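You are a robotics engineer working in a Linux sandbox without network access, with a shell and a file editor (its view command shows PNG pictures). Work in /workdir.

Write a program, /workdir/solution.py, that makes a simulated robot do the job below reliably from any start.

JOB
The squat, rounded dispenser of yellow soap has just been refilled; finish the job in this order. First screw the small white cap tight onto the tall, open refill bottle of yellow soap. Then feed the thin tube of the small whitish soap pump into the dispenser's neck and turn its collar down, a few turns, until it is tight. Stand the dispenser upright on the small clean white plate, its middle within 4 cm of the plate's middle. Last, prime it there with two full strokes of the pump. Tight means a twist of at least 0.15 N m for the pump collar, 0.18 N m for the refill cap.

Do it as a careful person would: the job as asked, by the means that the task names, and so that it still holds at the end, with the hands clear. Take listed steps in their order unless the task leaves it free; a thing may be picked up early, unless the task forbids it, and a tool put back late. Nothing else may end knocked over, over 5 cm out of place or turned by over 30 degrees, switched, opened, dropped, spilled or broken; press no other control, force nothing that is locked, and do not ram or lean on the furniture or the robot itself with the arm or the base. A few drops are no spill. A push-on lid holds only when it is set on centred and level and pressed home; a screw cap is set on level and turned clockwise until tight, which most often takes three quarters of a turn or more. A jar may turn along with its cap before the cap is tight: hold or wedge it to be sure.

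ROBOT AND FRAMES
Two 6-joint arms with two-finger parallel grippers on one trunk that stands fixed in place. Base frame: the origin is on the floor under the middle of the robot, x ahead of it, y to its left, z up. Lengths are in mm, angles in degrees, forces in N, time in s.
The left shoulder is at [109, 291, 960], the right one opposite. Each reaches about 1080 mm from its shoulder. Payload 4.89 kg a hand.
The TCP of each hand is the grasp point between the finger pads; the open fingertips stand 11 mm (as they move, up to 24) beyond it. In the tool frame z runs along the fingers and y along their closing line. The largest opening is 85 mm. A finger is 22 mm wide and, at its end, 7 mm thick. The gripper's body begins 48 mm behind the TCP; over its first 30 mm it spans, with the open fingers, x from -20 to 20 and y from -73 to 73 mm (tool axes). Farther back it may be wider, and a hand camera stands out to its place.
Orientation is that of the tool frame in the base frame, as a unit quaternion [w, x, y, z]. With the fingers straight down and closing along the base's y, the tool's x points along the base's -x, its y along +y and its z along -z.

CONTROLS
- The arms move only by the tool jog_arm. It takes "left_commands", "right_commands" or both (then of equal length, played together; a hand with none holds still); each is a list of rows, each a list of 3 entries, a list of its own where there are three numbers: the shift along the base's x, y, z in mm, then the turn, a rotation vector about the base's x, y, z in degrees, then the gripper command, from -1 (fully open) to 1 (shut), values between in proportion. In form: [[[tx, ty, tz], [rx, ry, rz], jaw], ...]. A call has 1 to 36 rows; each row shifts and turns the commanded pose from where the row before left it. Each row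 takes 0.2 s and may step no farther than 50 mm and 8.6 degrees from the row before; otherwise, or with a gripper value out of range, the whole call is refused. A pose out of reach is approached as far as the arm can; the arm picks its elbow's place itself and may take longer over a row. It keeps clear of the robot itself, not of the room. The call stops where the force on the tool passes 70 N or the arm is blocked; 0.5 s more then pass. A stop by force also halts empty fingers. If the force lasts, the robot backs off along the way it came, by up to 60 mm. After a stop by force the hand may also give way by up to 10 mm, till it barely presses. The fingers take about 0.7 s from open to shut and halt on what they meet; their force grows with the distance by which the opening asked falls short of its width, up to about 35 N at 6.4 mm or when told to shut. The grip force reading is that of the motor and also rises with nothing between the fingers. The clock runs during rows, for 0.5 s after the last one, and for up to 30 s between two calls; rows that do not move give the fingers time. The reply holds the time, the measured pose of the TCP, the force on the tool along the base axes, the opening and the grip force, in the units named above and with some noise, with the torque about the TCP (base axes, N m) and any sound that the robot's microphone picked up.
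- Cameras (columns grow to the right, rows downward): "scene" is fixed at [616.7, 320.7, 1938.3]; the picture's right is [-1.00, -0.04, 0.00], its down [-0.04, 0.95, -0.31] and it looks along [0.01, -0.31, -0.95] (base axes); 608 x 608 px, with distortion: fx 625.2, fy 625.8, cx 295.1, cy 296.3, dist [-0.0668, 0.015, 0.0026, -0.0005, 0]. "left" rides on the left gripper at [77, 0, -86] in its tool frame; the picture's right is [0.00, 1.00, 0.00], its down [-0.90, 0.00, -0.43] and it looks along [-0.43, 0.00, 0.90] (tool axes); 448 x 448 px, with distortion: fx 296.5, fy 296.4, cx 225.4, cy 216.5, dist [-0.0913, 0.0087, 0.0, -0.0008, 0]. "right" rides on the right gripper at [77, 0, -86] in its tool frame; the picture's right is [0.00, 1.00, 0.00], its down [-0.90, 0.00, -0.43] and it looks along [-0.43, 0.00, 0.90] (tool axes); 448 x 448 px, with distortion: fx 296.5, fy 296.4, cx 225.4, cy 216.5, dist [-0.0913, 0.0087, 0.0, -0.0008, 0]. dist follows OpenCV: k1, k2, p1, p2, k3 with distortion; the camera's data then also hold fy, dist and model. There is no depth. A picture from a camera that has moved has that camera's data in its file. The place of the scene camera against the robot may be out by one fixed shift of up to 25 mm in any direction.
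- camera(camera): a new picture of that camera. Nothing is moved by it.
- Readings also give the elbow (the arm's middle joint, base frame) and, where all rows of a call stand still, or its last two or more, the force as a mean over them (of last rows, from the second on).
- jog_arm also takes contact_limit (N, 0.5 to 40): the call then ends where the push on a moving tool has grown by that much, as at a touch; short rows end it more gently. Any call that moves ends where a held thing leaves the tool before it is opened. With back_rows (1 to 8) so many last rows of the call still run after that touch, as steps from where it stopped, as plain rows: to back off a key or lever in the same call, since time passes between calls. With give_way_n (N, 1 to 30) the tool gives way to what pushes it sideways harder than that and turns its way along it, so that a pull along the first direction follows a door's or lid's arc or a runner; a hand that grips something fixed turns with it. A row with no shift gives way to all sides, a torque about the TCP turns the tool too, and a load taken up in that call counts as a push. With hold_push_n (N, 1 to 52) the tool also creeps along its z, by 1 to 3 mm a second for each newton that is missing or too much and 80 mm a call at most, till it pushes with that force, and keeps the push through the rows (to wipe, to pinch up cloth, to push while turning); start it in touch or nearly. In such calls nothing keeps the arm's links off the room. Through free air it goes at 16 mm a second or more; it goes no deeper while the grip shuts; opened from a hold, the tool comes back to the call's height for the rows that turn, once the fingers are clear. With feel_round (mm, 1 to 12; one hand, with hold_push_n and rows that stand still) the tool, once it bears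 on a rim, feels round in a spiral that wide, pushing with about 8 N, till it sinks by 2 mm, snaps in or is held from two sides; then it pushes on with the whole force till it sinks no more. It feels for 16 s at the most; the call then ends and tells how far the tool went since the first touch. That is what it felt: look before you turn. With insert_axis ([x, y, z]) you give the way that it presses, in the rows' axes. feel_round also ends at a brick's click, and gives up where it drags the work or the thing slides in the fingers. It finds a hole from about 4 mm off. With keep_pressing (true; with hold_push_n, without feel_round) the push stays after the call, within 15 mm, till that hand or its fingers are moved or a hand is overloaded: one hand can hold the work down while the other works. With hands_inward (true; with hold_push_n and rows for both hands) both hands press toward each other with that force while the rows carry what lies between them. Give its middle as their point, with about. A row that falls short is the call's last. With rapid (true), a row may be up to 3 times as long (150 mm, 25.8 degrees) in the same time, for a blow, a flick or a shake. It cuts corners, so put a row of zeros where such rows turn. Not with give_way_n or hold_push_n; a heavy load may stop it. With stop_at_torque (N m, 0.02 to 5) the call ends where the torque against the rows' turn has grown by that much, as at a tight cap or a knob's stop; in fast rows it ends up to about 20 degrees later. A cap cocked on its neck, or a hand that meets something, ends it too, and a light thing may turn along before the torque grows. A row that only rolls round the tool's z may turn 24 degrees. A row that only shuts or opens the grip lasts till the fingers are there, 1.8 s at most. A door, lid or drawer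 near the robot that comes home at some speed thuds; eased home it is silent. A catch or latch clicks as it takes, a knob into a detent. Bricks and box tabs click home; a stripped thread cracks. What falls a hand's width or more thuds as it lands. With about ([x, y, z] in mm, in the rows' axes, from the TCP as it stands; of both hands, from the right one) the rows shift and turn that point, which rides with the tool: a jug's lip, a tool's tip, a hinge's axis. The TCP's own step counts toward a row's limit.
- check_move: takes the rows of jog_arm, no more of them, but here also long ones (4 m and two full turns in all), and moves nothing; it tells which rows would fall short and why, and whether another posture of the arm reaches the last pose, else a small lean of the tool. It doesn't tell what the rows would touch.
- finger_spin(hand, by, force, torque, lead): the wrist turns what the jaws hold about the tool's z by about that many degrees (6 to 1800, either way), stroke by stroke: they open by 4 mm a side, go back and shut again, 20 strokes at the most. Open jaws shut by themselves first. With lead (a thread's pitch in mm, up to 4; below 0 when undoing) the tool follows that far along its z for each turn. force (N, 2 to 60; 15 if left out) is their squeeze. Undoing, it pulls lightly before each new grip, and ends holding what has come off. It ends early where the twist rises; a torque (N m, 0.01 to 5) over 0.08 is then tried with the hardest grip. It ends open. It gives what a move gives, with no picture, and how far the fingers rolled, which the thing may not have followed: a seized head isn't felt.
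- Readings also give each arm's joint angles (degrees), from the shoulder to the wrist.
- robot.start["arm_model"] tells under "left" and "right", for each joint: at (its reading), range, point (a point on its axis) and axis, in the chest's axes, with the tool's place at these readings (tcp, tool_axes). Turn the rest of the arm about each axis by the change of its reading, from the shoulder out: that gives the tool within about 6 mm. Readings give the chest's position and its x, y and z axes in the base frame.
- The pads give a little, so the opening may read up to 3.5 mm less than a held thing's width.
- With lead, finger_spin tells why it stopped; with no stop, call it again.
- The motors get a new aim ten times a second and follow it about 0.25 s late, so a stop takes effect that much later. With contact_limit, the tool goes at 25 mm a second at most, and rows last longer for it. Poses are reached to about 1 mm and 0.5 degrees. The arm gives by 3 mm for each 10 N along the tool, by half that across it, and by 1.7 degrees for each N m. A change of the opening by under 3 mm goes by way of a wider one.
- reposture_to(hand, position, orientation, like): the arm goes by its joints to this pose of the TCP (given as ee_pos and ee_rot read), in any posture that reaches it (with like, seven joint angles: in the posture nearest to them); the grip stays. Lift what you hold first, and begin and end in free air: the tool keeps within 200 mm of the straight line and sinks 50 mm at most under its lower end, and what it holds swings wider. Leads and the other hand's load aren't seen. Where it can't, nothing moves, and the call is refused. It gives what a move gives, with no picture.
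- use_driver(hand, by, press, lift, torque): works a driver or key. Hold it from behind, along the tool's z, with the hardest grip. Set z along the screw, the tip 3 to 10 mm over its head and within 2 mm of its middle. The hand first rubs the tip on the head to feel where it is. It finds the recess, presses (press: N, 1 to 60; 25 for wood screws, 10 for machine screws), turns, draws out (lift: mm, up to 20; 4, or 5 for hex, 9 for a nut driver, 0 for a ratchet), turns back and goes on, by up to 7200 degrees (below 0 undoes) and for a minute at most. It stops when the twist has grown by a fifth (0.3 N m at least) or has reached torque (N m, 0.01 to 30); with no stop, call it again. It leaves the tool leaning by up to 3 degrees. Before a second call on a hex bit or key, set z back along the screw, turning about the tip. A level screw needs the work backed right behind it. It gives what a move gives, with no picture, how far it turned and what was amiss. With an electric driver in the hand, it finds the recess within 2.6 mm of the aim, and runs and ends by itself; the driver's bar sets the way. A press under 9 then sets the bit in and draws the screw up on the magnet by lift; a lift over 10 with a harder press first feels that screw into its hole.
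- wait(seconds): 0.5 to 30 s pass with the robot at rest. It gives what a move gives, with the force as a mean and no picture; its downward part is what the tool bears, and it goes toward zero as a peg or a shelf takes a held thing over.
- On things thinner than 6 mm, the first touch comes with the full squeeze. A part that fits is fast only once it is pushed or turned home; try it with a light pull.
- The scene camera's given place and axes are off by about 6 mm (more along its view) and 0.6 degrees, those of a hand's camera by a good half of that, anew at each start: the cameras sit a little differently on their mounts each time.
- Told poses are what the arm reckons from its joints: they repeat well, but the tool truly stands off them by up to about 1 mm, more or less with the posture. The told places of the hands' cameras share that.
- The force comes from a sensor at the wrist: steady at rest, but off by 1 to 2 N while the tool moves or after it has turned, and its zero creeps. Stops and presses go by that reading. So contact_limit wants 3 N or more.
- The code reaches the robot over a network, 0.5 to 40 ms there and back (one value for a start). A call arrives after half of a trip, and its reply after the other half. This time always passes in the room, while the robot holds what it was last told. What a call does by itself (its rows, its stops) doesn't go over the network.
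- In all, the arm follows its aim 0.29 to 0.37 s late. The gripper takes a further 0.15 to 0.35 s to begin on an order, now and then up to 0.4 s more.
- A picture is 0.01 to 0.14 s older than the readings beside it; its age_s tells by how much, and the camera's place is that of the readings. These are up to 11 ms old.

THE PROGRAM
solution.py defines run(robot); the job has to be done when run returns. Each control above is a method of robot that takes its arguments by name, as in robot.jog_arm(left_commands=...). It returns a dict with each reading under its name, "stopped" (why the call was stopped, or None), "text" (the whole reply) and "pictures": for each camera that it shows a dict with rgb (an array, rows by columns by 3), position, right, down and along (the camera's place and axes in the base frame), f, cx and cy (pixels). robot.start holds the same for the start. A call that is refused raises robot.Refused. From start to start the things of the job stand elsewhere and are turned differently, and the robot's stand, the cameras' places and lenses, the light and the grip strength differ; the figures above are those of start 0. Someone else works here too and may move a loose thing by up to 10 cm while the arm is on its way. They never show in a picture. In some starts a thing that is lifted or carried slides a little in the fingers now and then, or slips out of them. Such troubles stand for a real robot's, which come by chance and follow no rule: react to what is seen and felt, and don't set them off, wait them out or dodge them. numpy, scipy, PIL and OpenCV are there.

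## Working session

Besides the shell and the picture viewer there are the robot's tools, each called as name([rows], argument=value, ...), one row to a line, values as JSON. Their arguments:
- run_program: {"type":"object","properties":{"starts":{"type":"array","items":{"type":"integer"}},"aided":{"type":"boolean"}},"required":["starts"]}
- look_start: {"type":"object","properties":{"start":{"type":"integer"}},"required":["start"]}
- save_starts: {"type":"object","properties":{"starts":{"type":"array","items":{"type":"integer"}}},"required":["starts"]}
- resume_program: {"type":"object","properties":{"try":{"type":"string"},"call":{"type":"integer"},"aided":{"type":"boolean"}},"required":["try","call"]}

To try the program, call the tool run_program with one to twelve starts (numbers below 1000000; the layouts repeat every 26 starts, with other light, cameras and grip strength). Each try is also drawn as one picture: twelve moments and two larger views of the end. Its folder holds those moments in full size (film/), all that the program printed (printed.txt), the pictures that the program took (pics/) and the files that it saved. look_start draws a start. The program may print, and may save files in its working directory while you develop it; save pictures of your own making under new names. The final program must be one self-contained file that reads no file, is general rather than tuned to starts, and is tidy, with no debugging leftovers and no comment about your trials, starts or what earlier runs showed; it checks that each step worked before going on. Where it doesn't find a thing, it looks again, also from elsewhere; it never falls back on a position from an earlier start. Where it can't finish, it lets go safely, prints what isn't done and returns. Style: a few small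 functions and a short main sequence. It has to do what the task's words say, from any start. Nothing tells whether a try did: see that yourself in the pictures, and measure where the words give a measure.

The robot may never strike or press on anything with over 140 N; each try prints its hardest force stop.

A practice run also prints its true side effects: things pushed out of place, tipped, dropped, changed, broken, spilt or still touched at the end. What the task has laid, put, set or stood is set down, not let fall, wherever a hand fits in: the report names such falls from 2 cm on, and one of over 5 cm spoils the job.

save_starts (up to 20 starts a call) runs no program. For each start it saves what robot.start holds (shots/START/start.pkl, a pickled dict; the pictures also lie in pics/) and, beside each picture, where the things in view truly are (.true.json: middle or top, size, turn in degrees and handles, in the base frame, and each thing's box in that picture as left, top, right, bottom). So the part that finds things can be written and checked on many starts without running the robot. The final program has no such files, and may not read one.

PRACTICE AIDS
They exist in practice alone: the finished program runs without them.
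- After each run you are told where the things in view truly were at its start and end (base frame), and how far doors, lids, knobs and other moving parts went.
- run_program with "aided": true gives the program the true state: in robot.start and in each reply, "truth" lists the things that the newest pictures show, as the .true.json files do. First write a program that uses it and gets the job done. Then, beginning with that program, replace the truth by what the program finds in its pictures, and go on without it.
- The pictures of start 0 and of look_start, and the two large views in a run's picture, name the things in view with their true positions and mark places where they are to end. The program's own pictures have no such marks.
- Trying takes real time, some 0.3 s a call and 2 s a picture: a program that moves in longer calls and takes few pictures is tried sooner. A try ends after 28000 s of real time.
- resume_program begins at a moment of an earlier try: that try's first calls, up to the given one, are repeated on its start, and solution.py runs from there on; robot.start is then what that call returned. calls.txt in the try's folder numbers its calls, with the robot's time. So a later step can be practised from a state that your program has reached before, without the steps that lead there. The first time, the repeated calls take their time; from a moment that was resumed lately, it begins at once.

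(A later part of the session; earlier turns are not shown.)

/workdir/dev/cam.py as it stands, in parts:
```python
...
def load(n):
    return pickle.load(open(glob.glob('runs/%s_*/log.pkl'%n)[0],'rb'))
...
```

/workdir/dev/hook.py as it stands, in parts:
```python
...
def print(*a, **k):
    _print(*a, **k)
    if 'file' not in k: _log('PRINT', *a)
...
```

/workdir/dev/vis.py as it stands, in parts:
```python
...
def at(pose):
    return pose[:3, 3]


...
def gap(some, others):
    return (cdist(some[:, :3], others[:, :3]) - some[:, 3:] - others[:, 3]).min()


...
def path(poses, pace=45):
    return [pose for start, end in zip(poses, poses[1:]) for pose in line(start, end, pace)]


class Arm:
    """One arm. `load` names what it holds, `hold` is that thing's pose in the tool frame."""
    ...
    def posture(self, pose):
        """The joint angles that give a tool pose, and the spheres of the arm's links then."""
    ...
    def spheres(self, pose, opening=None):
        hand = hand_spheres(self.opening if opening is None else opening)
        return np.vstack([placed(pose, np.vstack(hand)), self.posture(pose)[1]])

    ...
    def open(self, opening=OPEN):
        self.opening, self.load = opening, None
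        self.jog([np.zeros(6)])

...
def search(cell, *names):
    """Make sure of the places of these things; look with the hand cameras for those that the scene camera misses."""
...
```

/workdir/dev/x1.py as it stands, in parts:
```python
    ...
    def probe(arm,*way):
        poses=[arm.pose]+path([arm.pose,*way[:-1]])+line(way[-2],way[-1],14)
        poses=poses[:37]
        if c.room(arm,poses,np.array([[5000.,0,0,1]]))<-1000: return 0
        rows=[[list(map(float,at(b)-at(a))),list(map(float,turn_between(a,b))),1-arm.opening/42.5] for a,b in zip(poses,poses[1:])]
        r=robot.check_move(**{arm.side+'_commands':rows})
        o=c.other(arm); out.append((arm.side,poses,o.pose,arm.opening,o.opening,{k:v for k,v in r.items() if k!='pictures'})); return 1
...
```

```bash
cd /workdir; cat > dev/t12.py <<'E'
import sys; sys.path.insert(0,'dev')
from pv import *
import re
np.set_printoptions(precision=0)
o=pickle.load(open(glob.glob('runs/012*/probe.pkl')[0],'rb'))
lab=['fing']*18+['palm']*2+['cam']*2+['box']+['body']*5+['fore']*8+['w1']*4+['w2']*3+['up']*5
G={}
for side,poses,op,o1,o2,r in o:
    A=Arm(None,None,side);B=Arm(None,None,'left' if side=='right' else 'right'); SB=B.spheres(op,o2)
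    m=re.search(r'\(row (\d+): ([^;]*); short by ([\d.]+)',r['text'])
    if not m: continue
    k=int(m[1]); P=poses[k-1]; S=A.spheres(P,o1)
    if 'other' in m[2]:
        D=cdist(S[:,:3],SB[:,:3])-S[:,3:]-SB[:,3]; i,j=np.unravel_index(D.argmin(),D.shape)
        G.setdefault(tuple(sorted((lab[i],lab[j]))),[]).append('%d..%d'%(gap(A.spheres(poses[k],o1),SB),D.min()))
    else: print(m[2][-12:],m[3],at(P),A.posture(P)[0],'elbow',S[28,:3],'fore end',S[35,:3],'knee',S[39,:3],'wrist',S[42,:3])
for k,v in G.items(): print(k,*v)
E
python3 dev/t12.py
```

```text
robot's body 10.0 [ 345.  211. 1030.] [-48.  -7. 150. 182. 147.  46.] elbow [  26.  457. 1382.] fore end [ 180.  278. 1069.] knee [  87.  192. 1069.] wrist [ 139.  135. 1132.]
robot's body 14.0 [ 386.   97. 1013.] [-54.  10. 136. 183. 148.  48.] elbow [ 105.  360. 1378.] fore end [ 230.  178. 1054.] knee [ 128.  103. 1054.] wrist [ 175.   39. 1115.]
robot's body 14.0 [ 304.  -95. 1068.] [-71.  13. 110. 143. 146.  66.] elbow [  91.  329. 1374.] fore end [ 190.   15. 1162.] knee [  69.  -26. 1162.] wrist [  99. -115. 1196.]
robot's body 4.0 [ 455.  -64. 1075.] [-57.  21. 108. 170. 146.  44.] elbow [ 143.  293. 1357.] fore end [ 304.   34. 1112.] knee [ 197.  -36. 1112.] wrist [ 238.  -99. 1177.]
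robot's body 27.0 [ 609.  193. 1095.] [-29.  15. 110. 162. 146.  48.] elbow [ 156.  367. 1370.] fore end [ 433.  206. 1144.] knee [ 371.   95. 1144.] wrist [ 442.   56. 1203.]
robot's body 4.0 [372. 250. 999.] [-40.   1. 151. 191. 147.  46.] elbow [  64.  417. 1385.] fore end [ 201.  294. 1039.] knee [ 119.  196. 1039.] wrist [ 179.  147. 1102.]
robot's body 14.0 [455. 189. 971.] [-39.  17. 137. 191. 148.  49.] elbow [ 156.  341. 1366.] fore end [ 284.  227. 1014.] knee [ 204.  129. 1014.] wrist [ 266.   78. 1073.]
robot's body 10.0 [ 608.  -18. 1018.] [-44.  31.  92. 149. 143.  59.] elbow [ 219.  269. 1324.] fore end [ 451.   39. 1108.] knee [ 364.  -53. 1108.] wrist [ 430. -116. 1150.]
robot's body 14.0 [ 428. -143. 1048.] [-62.  27.  94. 141. 146.  66.] elbow [ 148.  252. 1340.] fore end [ 298.  -51. 1142.] knee [ 185. -110. 1142.] wrist [ 228. -193. 1176.]
robot's body 24.0 [ 606.  -25. 1084.] [-44.  28.  93. 160. 144.  45.] elbow [ 203.  280. 1335.] fore end [ 438.   41. 1132.] knee [ 350.  -50. 1132.] wrist [ 405. -104. 1194.]
robot's body 13.0 [ 606.  -80. 1038.] [-47.  34.  84. 144. 143.  58.] elbow [ 223.  245. 1312.] fore end [ 453.  -12. 1127.] knee [ 360.  -99. 1127.] wrist [ 422. -165. 1170.]
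robot's body 7.0 [ 592.  -86. 1107.] [-48.  29.  87. 156. 140.  41.] elbow [ 197.  269. 1333.] fore end [ 429.    4. 1160.] knee [ 335.  -81. 1160.] wrist [ 387. -138. 1225.]
robot's body 15.0 [ 608.   99. 1031.] [-36.  25. 109. 174. 144.  42.] elbow [ 205.  315. 1345.] fore end [ 431.  143. 1075.] knee [ 356.   40. 1075.] wrist [ 418.   -4. 1140.]
robot's body 4.0 [ 620.   17. 1023.] [-41.  30.  92. 144. 145.  65.] elbow [ 221.  279. 1327.] fore end [ 465.   56. 1116.] knee [ 381.  -39. 1116.] wrist [ 452. -101. 1152.]
robot's body 31.0 [ 608.   96. 1034.] [-37.  25. 107. 168. 146.  48.] elbow [ 204.  312. 1345.] fore end [ 435.  132. 1084.] knee [ 359.   30. 1084.] wrist [ 424.  -18. 1143.]
robot's body 14.0 [ 455. -302.  997.] [-66.  48.  64. 132. 146.  66.] elbow [ 190.  130. 1242.] fore end [ 331. -204. 1091.] knee [ 215. -256. 1091.] wrist [ 254. -341. 1125.]
robot's body 31.0 [ 606.  -33. 1085.] [-45.  29.  91. 155. 146.  49.] elbow [ 206.  274. 1332.] fore end [ 441.   28. 1137.] knee [ 351.  -61. 1137.] wrist [ 408. -119. 1195.]
robot's body 40.0 [ 600. -225. 1060.] [-55.  47.  63. 144. 145.  49.] elbow [ 240.  167. 1250.] fore end [ 448. -137. 1116.] knee [ 345. -210. 1116.] wrist [ 393. -278. 1173.]
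('up', 'w2') 0..11 -22..-12 -9..0 -13..0 -8..2 -27..-15 -15..-1 -8..2 -8..0 1..9
('up', 'w1') -13..-3
('body', 'up') 0..4
('fing', 'up') 13..25 -6..13 -10..27
('body', 'fing') -7..0 -10..15 -38..-16 -9..-4 -25..2 -7..1 -40..-33 -9..-28 -3..9 -25..-16 -27..-33 -45..-41 10..22 -16..-8 -7..3 -13..6 -38..-32 -36..-29 -50..-48 -10..5 -4..1 -20..-2 -15..-4 -9..-1 -25..6 -9..6 -10..22 -43..-47 -4..4 -22..10 -26..-26 -14..-7 -13..-5 -15..-6 -25..-14 -46..-44 -3..16 -23..-8 -22..0
('fing', 'w2') -13..-1 -7..5 -10..-2 -11..0 -4..8 -9..3 -4..1 3..7 -16..-3 -13..-4 -18..-6 0..3 -16..4 -9..-2 -11..-2 -16..14 -12..-3 1..-1 -16..1 -27..3 -17..14 -8..-3 -5..2 1..12 -8..4 -4..7 -3..-1 0..7 -3..8
('body', 'palm') -52..-51 -54..-47 -49..-40 -26..-25
('body', 'cam') -26..-22 1..12 -18..-6 -17..-7 -12..6 8..11 -12..-2 -45..-42
('body', 'w2') -16..-4 -16..-4 -23..-10 -17..-5 -13..-3 -16..-9 -9..3 -8..5 -15..-3 -15..-10 -24..-3
('box', 'palm') -32..-42
('body', 'body') -49..-44 -39..-35 -68..-65 -54..-51 -43..-38 -69..-69 -61..-56
('cam', 'w2') -11..-5 -23..4 -11..0 -9..1 -1..6
('fing', 'fore') -18..-10
('body', 'box') -52..-49 -32..-27 -9..-5 -32..-19
('box', 'w2') 0..3 0..6 -14..-1 -7..4
('w2', 'w2') -21..4 -26..-13 -21..-12 -4..6 -20..-10 -8..1 -9..13
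('cam', 'palm') -30..-25 -30..-29
('box', 'fing') -23..-12
('fore', 'w2') 6..17
('fing', 'fing') -22..-15 -28..-7 -13..-5
('box', 'up') 4..34 0..29
('cam', 'fore') -14..-3
('fing', 'w1') -13..0 -6..6
('cam', 'fing') -38..-29
```

```bash
cd /workdir && ls && cat mk.sh && wc -l src/* && cat src/a_geom.py
```

```text
dev
mk.sh
pics
runs
shots
solution.py
src
start0
tr.sh
v
#!/bin/bash
cd /workdir; cat src/[a-e]_*.py > dev/vis.py
if [ "$1" = final ]; then cp dev/vis.py solution.py; else cat dev/vis.py dev/hook.py $1 > solution.py; fi
python3 -c "import solution"
  149 src/a_geom.py
  243 src/b_vision.py
  114 src/c_arm.py
  175 src/d_plan.py
  333 src/e_steps.py
 1014 total
"""Cap the refill bottle, fit the pump to the soap dispenser, stand it on the plate and prime it.

Lengths are in mm, angles in degrees. Poses are 4 x 4 matrices, in the base frame unless said
otherwise. Room is reckoned with spheres, as rows of x, y, z and radius.
"""
from contextlib import suppress
from copy import copy
from dataclasses import dataclass
from functools import cached_property, lru_cache
from itertools import combinations, product

import cv2
import numpy as np
from numpy.linalg import inv, norm
from scipy.optimize import least_squares
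from scipy.spatial.distance import cdist
from scipy.spatial.transform import Rotation

COUNTER = 900.0
PITCH = 3.0  # of both threads
HANDS = ("left", "right")
X, Y, Z = np.eye(3)


class Trouble(Exception):
    """A step did not work out."""


# ---------------------------------------------------------------- geometry

def shift(vector):
    pose = np.eye(4)
    pose[:3, 3] = vector
    return pose


def turn(vector):
    pose = np.eye(4)
    pose[:3, :3] = cv2.Rodrigues(np.radians(np.array(vector, float)))[0]
    return pose


def at(pose):
    return pose[:3, 3]


def apply(pose, points):
    return points @ pose[:3, :3].T + at(pose)


def turn_between(start, end):
    return Rotation.from_matrix(end[:3, :3] @ start[:3, :3].T).as_rotvec(degrees=True)


def turn_about(point, vector):
    return shift(point) @ turn(vector) @ shift(-point)


def bearing(vector):
    return np.degrees(np.arctan2(vector[1], vector[0]))


def wrap(angle):
    return (angle + 180) % 360 - 180


def aim(point, heading, lean=0, short=0):
    """Tool pose `short` before a point, the fingers leaning from straight down toward a heading."""
    return shift(point) @ turn(heading * Z) @ turn((180 - lean) * Y) @ shift(-short * Z)


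def standing(pose, height):
    return shift((*at(pose)[:2], height)) @ turn(bearing(pose[:3, 0]) * Z)


def beads(start, end, radius, count):
    return np.linspace([*start, radius], [*end, radius], count)


def placed(pose, spheres):
    return np.column_stack([apply(pose, spheres[:, :3]), spheres[:, 3]])


def gap(some, others):
    return (cdist(some[:, :3], others[:, :3]) - some[:, 3:] - others[:, 3]).min()


# ---------------------------------------------------------------- the things

def rings(*sections):
    """Points of a convex part with level oval sections, each (z, radius) or (z, half x, half y)."""
    angle = np.linspace(0, 2 * np.pi, 40, endpoint=False)
    return np.vstack([np.outer(np.cos(angle), half[0] * X) + np.outer(np.sin(angle), half[-1] * Y) + z * Z
                      for z, *half in sections])


def rods(radius, *corners):
    """Convex parts of a bent rod."""
    ball = radius * rings((-1, 0), (-0.7, 0.7), (0, 1), (0.7, 0.7), (1, 0))[::4]
    return [np.vstack([ball + start, ball + end]) for start, end in zip(corners, corners[1:])]


@dataclass
class Shape:
    """A thing in its own frame: z is its axis, x its long side or nozzle."""
    colour: str
    parts: list                  # convex parts that show this colour
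    spheres: np.ndarray
    width: float = 0             # where it is gripped
    top: float = 0
    rests: tuple = (np.eye(4),)  # ways to lie on the counter
    round: bool = True


SHAPES = {
    "bottle": Shape("yellow", [rings((0, 31), (6, 33.5), (90, 33.5))],
                    np.vstack([beads(20 * Z, 130 * Z, 35, 7), beads(160 * Z, 176 * Z, 20, 2)]), 66.5, 186),
    "dispenser": Shape("yellow", [rings((1, 26.5, 15.5), (25, 34.5, 19.5), (50, 40, 23), (71, 44, 24.5))],
                       np.vstack([beads((x / 2, 0, 22), (x, 0, 90), 25, 4) for x in (-21, 21)]
                                 + [beads(80 * Z, 108 * Z, 25, 2)]), 47.5, 131, round=False),
    "cap": Shape("white", [rings((0, 16.5), (17.5, 16.5))], beads(9 * Z, 9 * Z, 18, 1), 32.5, 18),
    "pump": Shape("white",
                  [rings((0, 14.2), (16, 14.2), (19, 12.4), (23, 8)), rings((23, 5.9), (36, 5.9)),
                   rings((36, 5.9), (40, 11), (44, 11)), rings((-20, 5.5), (0, 5.5)),
                   *rods(3, (10, 0, 39.5), (26, 0, 38.5), (36, 0, 34.5)),
                   *rods(2, (0, 0, -20), (0, 0, -62), (1.7, 3.5, -107))],
                  np.vstack([beads(8 * Z, 34 * Z, 16, 3), beads(-105 * Z, -15 * Z, 7, 8),
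                             beads((20, 0, 39), (33, 0, 36), 6, 2)]), 28, 44,
                  tuple(shift(14 * Z) @ turn(-90 * Y) @ turn(roll * Z) for roll in (-107, 107)), round=False),
    "plate": Shape("white", [rings((19, 100))],
                   np.insert(rings((5, 86), (-3, 65))[::2], 3, 16, axis=1)),
    "funnel": Shape("blue", [rings((0, 57), (8, 57), (75, 9)), rings((75, 9), (125, 5))],
                    np.array([[0, 0, 0, 62], [0, 0, 45, 32], [0, 0, 85, 16], [0, 0, 115, 14]], float)),
}


@dataclass
class Closure:
    """What is screwed onto a vessel."""
    part: str
    depth: float  # how far it sinks over the neck before the thread takes it
    hover: tuple  # from there to where its lowest tip is clear over the neck
    leans: tuple  # of the fingers that pick it up


CLOSURES = {"bottle": Closure("cap", 11.7, (0, 0, 32), (0, 15, 28, 40)),
            "dispenser": Closure("pump", 9.5, (-1.7, -3.5, 132), (30,))}
```

```bash
cd /workdir && cat src/b_vision.py
```

```text
# ---------------------------------------------------------------- vision

class View:
    """A picture with its camera's pose; `fix` corrects the told pose, `cover` hides a part of it."""

    def __init__(self, picture, fix=np.eye(4), cover=()):
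        self.picture, self.cover = picture, cover
        told = shift(picture["position"])
        told[:3, :3] = np.column_stack([picture[axis] for axis in ("right", "down", "along")])
        self.pose = told @ fix
        self.lens = np.array([[picture["f"], 0, picture["cx"]],
                              [0, picture.get("fy", picture["f"]), picture["cy"]], Z])
        self.distortion = np.array(picture.get("dist", np.zeros(5)), float)

    def pixels(self, points):
        local = (points - at(self.pose)) @ self.pose[:3, :3]
        x, y = np.clip(local[..., :2] / np.maximum(local[..., 2:], 1), -1.3, 1.3).T
        k1, k2, p1, p2, k3 = self.distortion
        square = x * x + y * y
        gain = 1 + square * (k1 + square * (k2 + square * k3)) + 2 * (p1 * y + p2 * x)
        bent = np.array([x * gain + p2 * square, y * gain + p1 * square]).T
        return bent * self.lens.diagonal()[:2] + self.lens[:2, 2]

    def on_level(self, pixels, height):
        flat = cv2.undistortPoints(np.array(pixels, float).reshape(-1, 1, 2), self.lens, self.distortion)
        rays = np.insert(flat[:, 0], 2, 1, axis=1) @ self.pose[:3, :3].T
        return at(self.pose) + rays * (height - self.pose[2, 3]) / np.minimum(rays[:, 2:], -1e-3)

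    @cached_property
    def layers(self):
        """How white, yellow and blue each pixel is, and whether the sight there is clear."""
        rgb = cv2.GaussianBlur(np.array(self.picture["rgb"], np.float32), (0, 0), 0.7) + 1
        grey = rgb.mean(axis=2)
        plain = (grey > np.percentile(grey, 30)) & (grey <= np.percentile(grey, 90))
        red, green, blue = np.moveaxis(rgb / np.median(rgb[plain] / grey[plain, None], axis=0), 2, 0)
        clear = np.ones_like(grey)
        for *centre, radius in self.cover:
            if (centre - at(self.pose)) @ self.pose[:3, 2] > radius:
                rim = self.pixels(rods(radius + 3, centre, centre)[0])
                cv2.fillConvexPoly(clear, cv2.convexHull(rim.astype(np.int32)), 0)
        yellow = (np.minimum(red, green) - blue) / (np.maximum(red, green) + 40)
        return {"white": np.minimum(green, blue) / 255, "yellow": np.clip(yellow * 3, 0, 0.8),
                "blue": np.clip((blue - red) / (blue + 40) * 2.5, 0, 1.5), "light": (red + green) / 510, "clear": clear}

    def read(self, layer, pixels):
        pixels = pixels.astype(np.float32)
        return cv2.remap(self.layers[layer], pixels[..., 0], pixels[..., 1], cv2.INTER_LINEAR)


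def outline(view, shape, pose):
    """Points of a shape that lie on its outline in the picture, and the outward normals there."""
    hulls, points, normals, owners = [], [], [], []
    for owner, part in enumerate(shape.parts):
        flat = view.pixels(apply(pose, part)).astype(np.float32)
        loop = cv2.convexHull(flat, returnPoints=False)[:, 0]
        hulls.append(flat[loop])
        loop = np.append(loop, loop[0])
        sides = np.diff(flat[loop], axis=0) + 1e-6
        way = np.append(0, np.cumsum(norm(sides, axis=1)))
        stops = np.arange(0, way[-1], max(2, way[-1] / 150))
        side = np.searchsorted(way, stops, "right").clip(1, len(sides)) - 1
        points += list(np.transpose([np.interp(stops, way, column) for column in part[loop].T]))
        normals += list(sides[side, ::-1] * (1, -1) / norm(sides[side], axis=1, keepdims=True))
        owners += [owner] * len(stops)
    points, normals = np.array(points), np.array(normals)
    outer = [all(cv2.pointPolygonTest(hull, pixel, True) < -1.5 for index, hull in enumerate(hulls) if index != owner)
             for pixel, owner in zip(view.pixels(apply(pose, points)), owners)]
    return points[outer], normals[outer]


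def edges(view, shape, pose, reach):
    """For the outline points in clear sight: point, normal, best edge within reach and its strength."""
    points, normals = outline(view, shape, pose)
    if not len(points):
        return points, normals, normals, np.zeros(0)
    pixels = view.pixels(apply(pose, points))
    steps = np.arange(-reach - 1, reach + 1.1, 0.5)
    lines = pixels[:, None] + normals[:, None] * steps[:, None]
    light, colour, clear = view.read("light", lines), view.read(shape.colour, lines), view.read("clear", lines) > 0.99
    drops = sum(np.maximum(values[:, :-4] - values[:, 4:], 0) for values in (light, colour / 3))
    drops *= clear[:, :-4] & clear[:, 4:]
    steps = steps[2:-2]
    best = np.argmax(drops / (light[:, 4:] + 0.4) * (1 - 0.5 * (steps / reach) ** 2), axis=1)
    weights = drops ** 2 * (abs(steps - steps[best, None]) <= 1.5) + 1e-12
    offsets = weights @ steps / weights.sum(axis=1)
    seen = clear[:, clear.shape[1] // 2]
    found = pixels + normals * offsets[:, None]
    seen &= seen.mean() > 0.45
    return points[seen], normals[seen], found[seen], drops[np.arange(len(best)), best][seen]


def fit(view, shape, pose, freedom):
    """Pull a pose onto the picture's edges. Gives it with the share of its outline that lies on one.

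    Each row of `freedom` is a likely shift and turn, in the base axes.
    """
    def moved(amounts):
        change = amounts @ freedom
        return shift(change[:3]) @ turn_about(at(pose), change[3:]) @ pose

    def misses(amounts):
        return ((view.pixels(apply(moved(amounts), points)) - found) * normals).sum(axis=1)

    amounts = np.zeros(len(freedom))
    for reach in (12, 8, 5, 3, 3):
        points, normals, found, strength = edges(view, shape, moved(amounts), reach)
        if len(points) < 12:
            return pose, 0.0
        weights = np.minimum(strength / 0.08, 1)
        amounts = least_squares(lambda trial: np.append(misses(trial) * weights, trial), amounts,
                                loss="cauchy", f_scale=reach / 4, max_nfev=12).x
    tolerance = 0.8 + 0.02 * min(cv2.minAreaRect(found.astype(np.float32))[1])
    return moved(amounts), np.mean((abs(misses(amounts)) < tolerance) & (strength > 0.04))


def guesses(view, shape):
    """Resting poses whose outline is about that of a patch of the shape's colour, the likeliest first."""
    compass = rings((0, 1))[::2, :2].T
    points = np.vstack(shape.parts)[::3]
    ranked = []
    for level, rest in product((0.24, 0.3, 0.38, 0.48, 0.6, 0.75), shape.rests):
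        patches = (view.layers[shape.colour] * view.layers["clear"] > level).astype(np.uint8)
        middle = apply(rest, (points.min(axis=0) + points.max(axis=0)) / 2)
        yaws = [0] if shape.round and abs(rest[2, 2]) > 0.9 else range(0, 360, 10)
        for patch in cv2.findContours(patches, cv2.RETR_LIST, cv2.CHAIN_APPROX_NONE)[0]:
            if len(patch) < 25:
                continue
            extent = (patch[:, 0] @ compass).max(axis=0)
            spot = view.on_level(compass @ extent / 10, COUNTER + middle[2])[0]
            size = np.ptp(points, axis=0).max() * view.lens[0, 0] / norm(spot - at(view.pose))
            if not (440 < spot[0] < 1100 and abs(spot[1]) < 700 and 0.4 < np.ptp(patch, axis=0).max() / size < 1.8):
                continue
            for yaw in yaws:
                pose = shift(spot) @ turn(yaw * Z) @ shift(-middle) @ rest
                own = (view.pixels(apply(pose, points)) @ compass).max(axis=0)
                miss = abs(extent - own - compass @ (extent - own) @ compass / 10).mean() / size
                if miss < 0.13:
                    ranked.append((miss, shift(spot - view.on_level(compass @ own / 10, spot[2])[0]) @ pose))
    return [pose for _, pose in sorted(ranked, key=lambda entry: entry[0])]


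def on_counter(shape, pose):
    """The freedom of a thing that rests on the counter."""
    upright = shape.round and abs(pose[2, 2]) > 0.9
    return np.diag([20.0, 20, 0, 0, 0, 20])[[0, 1] if upright else [0, 1, 5]]


def differ(name, pose, other, tolerance):
    """Whether two poses of a thing put any of its bulk this far apart."""
    some, others = (placed(each, SHAPES[name].spheres)[:, :3] for each in (pose, other))
    return cdist(some, others).min(axis=1).max() > tolerance


def best_fit(view, name, poses):
    shape, tried = SHAPES[name], []
    for pose in poses:
        if len(tried) < 8 and all(differ(name, pose, other, 7) for other in tried):
            tried.append(pose)
    fits = [fit(view, shape, pose, on_counter(shape, pose)) for pose in tried]
    return max(fits, key=lambda entry: entry[1], default=(None, 0))


def find(view, name, known):
    """The pose of a thing that rests on the counter, or None. `known` has the last poses of all things."""
    shape, last = SHAPES[name], [known[name]] if name in known else []
    pose, quality = best_fit(view, name, last)
    if quality < 0.85:
        pose, quality = best_fit(view, name, last + guesses(view, shape))
    if quality < (0.7 if shape.colour == "white" else 0.45):
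        return None
    for rival, place in known.items():
        if rival not in (name, "plate") and gap(placed(pose, shape.spheres), placed(place, SHAPES[rival].spheres)) < -10:
            if best_fit(view, rival, [place])[1] > quality - 0.1:
                return None
    if last and name == "dispenser" and pose[:3, 0] @ last[0][:3, 0] < 0:
        return pose @ turn(180 * Z)
    return pose


def fit_in_hand(view, shape, tool, hold):
    """The pose in the tool frame of a held part, which may have slid along the pads."""
    across, closing, along = tool[:3, :3].T
    freedom = [[*3 * across, 0, 0, 0], [*3 * along, 0, 0, 0], [*0.5 * closing, 0, 0, 0], [0, 0, 0, *5 * closing],
               [0, 0, 0, *5 * (tool @ hold)[:3, 2]]]
    pose, quality = fit(view, shape, tool @ hold, np.array(freedom))
    return hold


def texture_matches(views, centre):
    """Pixel pairs that show the same spot of the counter, for each pair of views."""
    half, slack = 16, 24
    steps = np.arange(-300.0, 300)
    ground = np.dstack([*np.meshgrid(centre[0] + steps, centre[1] + steps), np.full((600, 600), COUNTER)])
    grains, usable = [], []
    for view in views:
        pixels = view.pixels(ground)
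        shade = np.log(view.read("light", pixels) + 0.04)
        grain = cv2.GaussianBlur(shade, (0, 0), 1) - cv2.GaussianBlur(shade, (0, 0), 5)
        bare = (view.read("clear", pixels) > 0.99) & (abs(grain) < 0.3)
        grains.append(grain)
        usable.append(cv2.erode(bare.astype(np.uint8), np.ones((2 * half + 5,) * 2)))
    for one, two in combinations(range(len(views)), 2):
        pairs = []
        for row, column in product(range(half + slack, 600 - half - slack, 24), repeat=2):
            if usable[one][row, column] and usable[two][row, column]:
                patch, area = (cv2.getRectSubPix(grains[index], (2 * size + 1,) * 2, (column, row))
                               for index, size in ((one, half), (two, half + slack)))
                scores = cv2.matchTemplate(area, patch, cv2.TM_CCOEFF_NORMED)
                _, top, _, (u, v) = cv2.minMaxLoc(scores)
                if top > 0.65 and 0 < u < 2 * slack and 0 < v < 2 * slack:
                    before, after = scores[[v, v - 1], [u - 1, u]], scores[[v, v + 1], [u + 1, u]]
                    offset = np.array([u, v]) - slack + (before - after) / (before + after - 2 * top - 1e-9) / 2
                    pairs.append([ground[row, column], ground[row, column] + np.append(offset, 0)])
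        if pairs:
            pairs = np.array(pairs)
            yield one, two, views[one].pixels(pairs[:, 0]), views[two].pixels(pairs[:, 1])


def solve_fix(misses, likely_shift, likely_turn):
    """The correction of a camera's told pose that leaves the least misses, in pixels."""
    def fix(amounts):
        return shift(likely_shift * amounts[:3]) @ turn(likely_turn * amounts[3:])

    def all_misses(amounts):
        return np.append(misses(fix(amounts)), amounts / 2)

    rough = least_squares(all_misses, np.zeros(6), loss="soft_l1").x
    return fix(least_squares(all_misses, rough, loss="cauchy", f_scale=0.7).x)


def mount_fix(views, centre):
    """The correction of a hand camera's told pose that makes its views of the counter agree."""
    def misses(fix):
        fixed = [View(view.picture, fix) for view in views]
        return np.vstack([fixed[two].pixels(fixed[one].on_level(first, COUNTER)) - second
                          for one, two, first, second in matches])

    matches = list(texture_matches(views, centre))
    if sum(len(match[2]) for match in matches) < 40:
        raise Trouble("a hand camera sees too little of the counter")
    return solve_fix(misses, 4, 0.3)
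```

```bash
cd /workdir && cat src/c_arm.py src/d_plan.py
```

```text
# ---------------------------------------------------------------- the arms

SHOULDER = np.array([60.0, 420.0, 960.0])  # of the left arm; the right one is its mirror image
JOINT_RANGE = np.array([[-110, -85, 16, -55, 22, -166], [110, 100, 155, 260, 158, 166]])
CAMERA = np.array([77.0, 0.0, -86.0])  # in the tool frame
OPEN = 85.0


@lru_cache
def hand_spheres(opening):
    """The fingers and the rest of the hand, in the tool frame."""
    tip, half = np.interp(opening, (0, 30, 48, 66, OPEN), (24, 23, 21, 17, 11)), opening / 2
    finger = np.vstack([beads((x, half + 4, tip - 5), (x, half + 5, tip - 29), 7, 3) for x in (-5, 5)]
                       + [beads((0, half + 11, tip - 38), (0, half + 20, tip - 54), 15, 2), [0, 52, -76, 20]])
    body = [[0, 12, -72, 26], [0, -12, -72, 26], [83, 0, -96, 20], [52, 0, -114, 20], [-42, 0, -92, 20]]
    return np.vstack([finger, finger * (1, -1, 1, 1)]), np.vstack([body, beads(-118 * Z, -250 * Z, 42, 5)])


def line(start, end, pace=45):
    """Poses along the straight way from one pose to another, a row apart."""
    way, swing = at(end) - at(start), turn_between(start, end)
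    count = int(max(norm(way) / pace, norm(swing) / 8)) + 1
    return [shift(way * part) @ turn_about(at(start), swing * part) @ start for part in np.arange(1, count + 1) / count]


def path(poses, pace=45):
    return [pose for start, end in zip(poses, poses[1:]) for pose in line(start, end, pace)]


class Arm:
    """One arm. `load` names what it holds, `hold` is that thing's pose in the tool frame."""

    def __init__(self, robot, readings, side):
        self.robot, self.readings, self.side = robot, readings, side
        self.mirror = np.array([1, 1 if side == "left" else -1, 1])
        self.rest = aim((370, 450, 1200) * self.mirror, 0)
        self.opening, self.load, self.hold, self.camera_fix = OPEN, None, None, np.eye(4)

    def read(self, name):
        return np.array(self.readings[f"{self.side}_{name}"], float)

    @property
    def pose(self):
        swing = Rotation.from_quat(np.roll(self.read("ee_rot"), -1)).as_rotvec(degrees=True)
        return shift(self.read("ee_pos")) @ turn(swing)

    def posture(self, pose):
        """The joint angles that give a tool pose, and the spheres of the arm's links then."""
        across, _, along = pose[:3, :3].T * self.mirror
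        wrist = at(pose) * self.mirror - 242 * along - SHOULDER
        pan = np.arctan2(wrist[1], wrist[0]) + np.arcsin(134 / max(norm(wrist[:2]), 134))
        out, aside, _ = turn(np.degrees(pan) * Z)[:3, :3].T
        dip = np.arctan2(-along @ out, -along[2])
        link = np.cos(dip) * out - np.sin(dip) * Z
        knee = wrist - 100 * link
        bend = np.arccos(np.clip(((knee @ out) ** 2 + knee[2] ** 2 - 425 ** 2 - 392 ** 2) / (2 * 425 * 392), -1, 1))
        lift = np.arctan2(knee @ out, knee[2]) - np.arctan2(392 * np.sin(bend), 425 + 392 * np.cos(bend))
        roll = np.arctan2(np.cross(link, across) @ along, -link @ across)
        elbow = 425 * (np.sin(lift) * out + np.cos(lift) * Z)
        links = np.vstack([beads(elbow, knee + 127 * aside, 50, 8), beads(knee + 150 * aside, knee, 48, 4),
                           beads(knee - 20 * link, wrist, 48, 3), beads(-138 * aside, elbow - 138 * aside, 68, 5)])
        links[:, :3] = (links[:, :3] + SHOULDER) * self.mirror
        return np.degrees([pan, lift, bend, lift + bend - dip, np.arccos(-along @ aside), roll]), links

    def spheres(self, pose, opening=None):
        hand = hand_spheres(self.opening if opening is None else opening)
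        return np.vstack([placed(pose, np.vstack(hand)), self.posture(pose)[1]])

    def easy_heading(self, point):
        """The heading of the downward tool at which the wrist is in the middle of its roll."""
        return self.posture(aim(point, 0))[0][0] * self.mirror[1]

    def jog(self, steps, squeeze=False, **options):
        """Play steps of shift and turn. Tells whether a stop that was asked for ended them."""
        jaw = 1.0 if squeeze or self.load else 1 - 2 * self.opening / OPEN
        rows = [[step[:3], step[3:], jaw] for step in np.array(steps, float).tolist()]
        for first in range(0, len(rows), 36):
            self.readings.update(self.robot.jog_arm(**{f"{self.side}_commands": rows[first:first + 36]}, **options))
            stopped = self.readings["stopped"]
            if stopped and not ("force on the tool changed" in stopped or "torque grew" in stopped):
                raise Trouble(f"the {self.side} arm: {stopped}")
            if self.load and self.read("width") < self.opening - 8:
                raise Trouble(f"the {self.load} has left the fingers")
            if stopped:
                return True
        return False

    def move(self, *waypoints, pace=45, **options):
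        poses = [self.pose] + path([self.pose, *waypoints], pace)
        steps = [[*(at(end) - at(start)), *turn_between(start, end)] for start, end in zip(poses, poses[1:])]
        return self.jog(steps + [np.zeros(6)] * 2, **options)

    def lower(self, depth, limit=4):
        """Go down gently until something is touched. Tells whether it was."""
        return self.move(shift(-depth * Z) @ self.pose, pace=2, contact_limit=limit)

    def roll(self, angle, pace=22, **options):
        count = int(abs(angle) / pace) + 1
        return self.jog([[0, 0, 0, 0, 0, angle / count]] * count, **options)

    def open(self, opening=OPEN):
        self.opening, self.load = opening, None
        self.jog([np.zeros(6)])

    def close(self, name, pose):
        """Grip the thing that is at this pose."""
        self.jog([np.zeros(6)], squeeze=True)
        if abs(self.read("width") - SHAPES[name].width) > 4:
            self.open(self.opening)
            raise Trouble(f"the fingers did not close on the {name}")
        self.opening, self.load, self.hold = SHAPES[name].width, name, inv(self.pose) @ pose
        self.hold[1, 3] = 0


# ---------------------------------------------------------------- room to move

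AMPLE = 25.0              # more room than this is no better
BACK = shift(-80 * Z)     # from a grip to where the hand looks before it goes in
LOW = 8.0                 # how high a vessel is lifted to be moved over bare counter
NOTHING = np.zeros((0, 4))


class Cell:
    """The robot and what it knows: `things` has the poses of those that stand or lie on the counter."""

    def __init__(self, robot):
        readings = dict(robot.start)
        self.robot, self.arms = robot, [Arm(robot, readings, side) for side in HANDS]
        self.things, self.mounted = {}, {}  # mounted: the pose of its cap or pump on a vessel
        self.edge, self.clutter, self.scene_fix = 450.0, NOTHING, np.eye(4)
        self.margin, self.strokes = 0, 0

    def other(self, arm):
        return self.arms[1 - self.arms.index(arm)]

    def view(self, arm=None):
        camera, fix = (arm.side, arm.camera_fix) if arm else ("scene", self.scene_fix)
        cover = np.vstack([each.spheres(each.pose) for each in self.arms])
        return View(self.robot.camera(camera=camera)["pictures"][camera], fix, cover)

    def bulk(self, name, pose):
        spheres = SHAPES[name].spheres
        if name in self.mounted:
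            spheres = np.vstack([spheres, placed(self.mounted[name], SHAPES[CLOSURES[name].part].spheres)])
        return placed(pose, spheres)

    def obstacles(self, *but):
        return np.vstack([self.clutter] + [self.bulk(name, pose) for name, pose in self.things.items() if name not in but])

    def room(self, arm, poses, obstacles, opening=None, load=NOTHING):
        """The least gap around an arm on its way through tool poses; minus infinity where it cannot go."""
        angles = np.array([arm.posture(pose)[0] for pose in poses])
        if (angles.clip(*JOINT_RANGE + [[self.margin], [-self.margin]]) != angles).any() or (abs(np.diff(angles, axis=0)) > 90).any():
            return -np.inf
        spheres = np.vstack([part for pose in poses for part in (arm.spheres(pose, opening), placed(pose, load))])
        x, _, z, radius = spheres[(spheres[:, 0] > 250) & (spheres[:, 3] >= 20)].T
        cabinet = np.maximum(self.edge + 350 - x, 1390 - z)
        return min(gap(spheres, obstacles) - self.margin, (np.minimum(z - COUNTER + 5, cabinet) - radius).min())


def choose(options, room, purpose, least=8.0):
    """Of (cost, option) pairs, the option that has the most room left after its cost."""
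    best, top = None, -np.inf
    for cost, option in sorted(options, key=lambda entry: entry[0]):
        if AMPLE - cost <= top:
            break
        space = min(room(option), AMPLE)
        if space >= least and space - cost > top:
            best, top = option, space - cost
    if best is None:
        raise Trouble(f"there is no room to {purpose}")
    return best


def travel(cell, arm, goal):
    """Bring the tool to a pose by a short way that is clear of the things and the other arm."""
    other, start = cell.other(arm), arm.pose
    if not other.load and goal is not arm.rest and gap(arm.spheres(goal), other.spheres(other.pose)) < 100:
        travel(cell, other, other.rest)
    obstacles = np.vstack([cell.obstacles(arm.load), other.spheres(other.pose)])
    load = cell.bulk(arm.load, arm.hold) if arm.load else NOTHING
    routes = [[start, goal]]
    for height in COUNTER + np.array([160, 240, 320, 390]):
        up, over = (shift(max(height - pose[2, 3], 0) * Z) @ pose for pose in (start, goal))
        routes += [[start, up, goal], [start, over, goal], [start, up, over, goal]]
        for point in np.linspace((at(up) + at(over)) / 2, at(arm.rest), 4)[:3]:
            routes.append([start, up, aim(point, arm.easy_heading(point)), over, goal])
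    route = choose([(len(path(route)) / 2, route) for route in routes],
                   lambda route: cell.room(arm, path(route)[:-1] or [goal], obstacles, load=load),
                   f"move the {arm.side} arm", least=min(cell.room(arm, [start], obstacles) - 2, 0))
    arm.move(*route[1:])


def grips(name, pose, leans):
    """Tool poses that grip a thing, each with its cost, which grows along `leans`."""
    for cost, lean in enumerate(leans):
        if name == "cap":
            beyond = (10.5 - 11 * np.sin(np.radians(lean))) / np.cos(np.radians(lean))
            poses = [aim(at(pose) + 14 * Z, heading, lean, 23 - beyond) for heading in range(0, 360, 15)]
        elif name == "pump":
            poses = [aim(apply(pose, 14 * Z), bearing(-pose[:3, 2]), lean, 15) @ turn(roll * Z) for roll in (0, 180)]
        elif name == "bottle":
            poses = [aim(at(pose) + 92 * Z, heading, lean, 5) for heading in range(0, 360, 10)]
        else:
            poses = [pose @ aim((80 - lean / 8) * Z, heading, lean, 12) for heading in (0, 180)]
        yield from ((3 * cost, grip) for grip in poses)


def strain(arm, pose):
    """A small cost for a wrist far from its middle or a stretched arm."""
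    _, _, bend, _, sway, roll = arm.posture(pose)[0]
    return (roll / 80) ** 2 + ((sway - 90) / 40) ** 2 + max(40 - bend, 0) / 5


def gape(name):
    return min(SHAPES[name].width * 1.8, OPEN)


@dataclass
class Plan:
    """Tool poses for closing a vessel: one arm holds it, the other picks its part up and sets it on."""
    holder: Arm
    worker: Arm
    hold: np.ndarray
    pick: np.ndarray = None
    put: np.ndarray = None


def plan_closing(cell, vessel, holder, worker):
    closure, pose = CLOSURES[vessel], cell.things[vessel]
    part, neck = closure.part, at(pose) + (SHAPES[vessel].top - closure.depth) * Z
    around = cell.obstacles(vessel, part)
    turning = [aim(neck + 25 * Z, worker.easy_heading(neck) + roll) for roll in range(-120, 121, 30)]
    choose([(0, turning + [shift((SHAPES[part].top + 15) * Z) @ turning[-1]])], lambda poses: cell.room(worker, poses, around, gape(part)), f"turn the {part}")
    swept = np.vstack([cell.obstacles(vessel)] + [worker.posture(turning[0])[1]])
    hold = choose([(cost + strain(holder, grip), grip) for cost, grip in grips(vessel, pose, (65, 58))],
                  lambda grip: cell.room(holder, [grip @ BACK, grip], swept, OPEN), f"hold the {vessel}")
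    if vessel in cell.mounted:
        return Plan(holder, worker, hold)
    held = holder.spheres(hold, SHAPES[vessel].width)
    beside, around = np.vstack([cell.obstacles(part), held]), np.vstack([around, held])
    pick = choose([(cost + strain(worker, grip), grip) for cost, grip in grips(part, cell.things[part], closure.leans)],
                  lambda grip: cell.room(worker, [grip @ BACK, grip], beside, gape(part)), f"pick the {part} up")
    puts = [shift(neck) @ turn(yaw * Z) @ inv(cell.things[part]) @ pick for yaw in range(0, 360, 10)]
    put = choose([(strain(worker, each), each) for each in puts],
                 lambda each: cell.room(worker, path([each @ shift(-30 * Z), each, shift(closure.hover) @ each]), around,
                                        gape(part)), f"set the {part} on")
    return Plan(holder, worker, hold, pick, put)


def plan_either_way(cell, vessel):
    """A plan for closing a vessel where it stands, by either arm; None if there is no room."""
    part = cell.things.get(CLOSURES[vessel].part, cell.things[vessel])
    for worker in sorted(cell.arms, key=lambda arm: norm(at(arm.rest) - at(part))):
        with suppress(Trouble):
            return plan_closing(cell, vessel, cell.other(worker), worker)
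    return None


def plan_carry(cell, name, targets, lift):
    """The arm and its tool poses, from grip to release, that bring a vessel to one of the target poses."""
    pose, obstacles, up = cell.things[name], cell.obstacles(name), shift(lift * Z)
    leans = (65, 58) if name == "bottle" or name in cell.mounted else (0, 25, 45, 60)
    starts = [(-20, arm, arm.pose) for arm in cell.arms if arm.load == name]
    starts += [(cost + strain(arm, grip), arm, grip) for arm in cell.arms for cost, grip in grips(name, pose, leans)
               if cell.room(arm, [grip @ BACK, grip], obstacles, OPEN) > 8]
    options = []
    for (cost, arm, grip), target, detour in product(starts, targets, (0, 110, -110)):
        end = target @ inv(pose) @ grip
        middle = shift((at(end) - at(grip)) / 2 + detour * turn(bearing(at(end) - at(grip)) * Z)[:3, 1])
        middle = middle @ turn_about(at(grip), turn_between(grip, end) / 2) @ grip
        if detour == 0 or middle[0, 3] > cell.edge + 70:
            cost += strain(arm, end) + norm(turn_between(grip, end)) / 40 + abs(detour) / 30
            options.append((cost, (arm, [grip, up @ grip, up @ middle, up @ end, end])))

    def room(option):
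        arm, way = option
        return min(cell.room(arm, [way[0] @ BACK, way[0], *path(way), way[-1] @ BACK], obstacles, OPEN),
                   min(gap(cell.bulk(name, each @ inv(way[0]) @ pose), cell.obstacles(name, "plate")) for each in path(way)))

    return choose(options, room, f"carry the {name}")


def can_carry(cell, name, target):
    with suppress(Trouble):
        return plan_carry(cell, name, [target], LOW)
    return None
```

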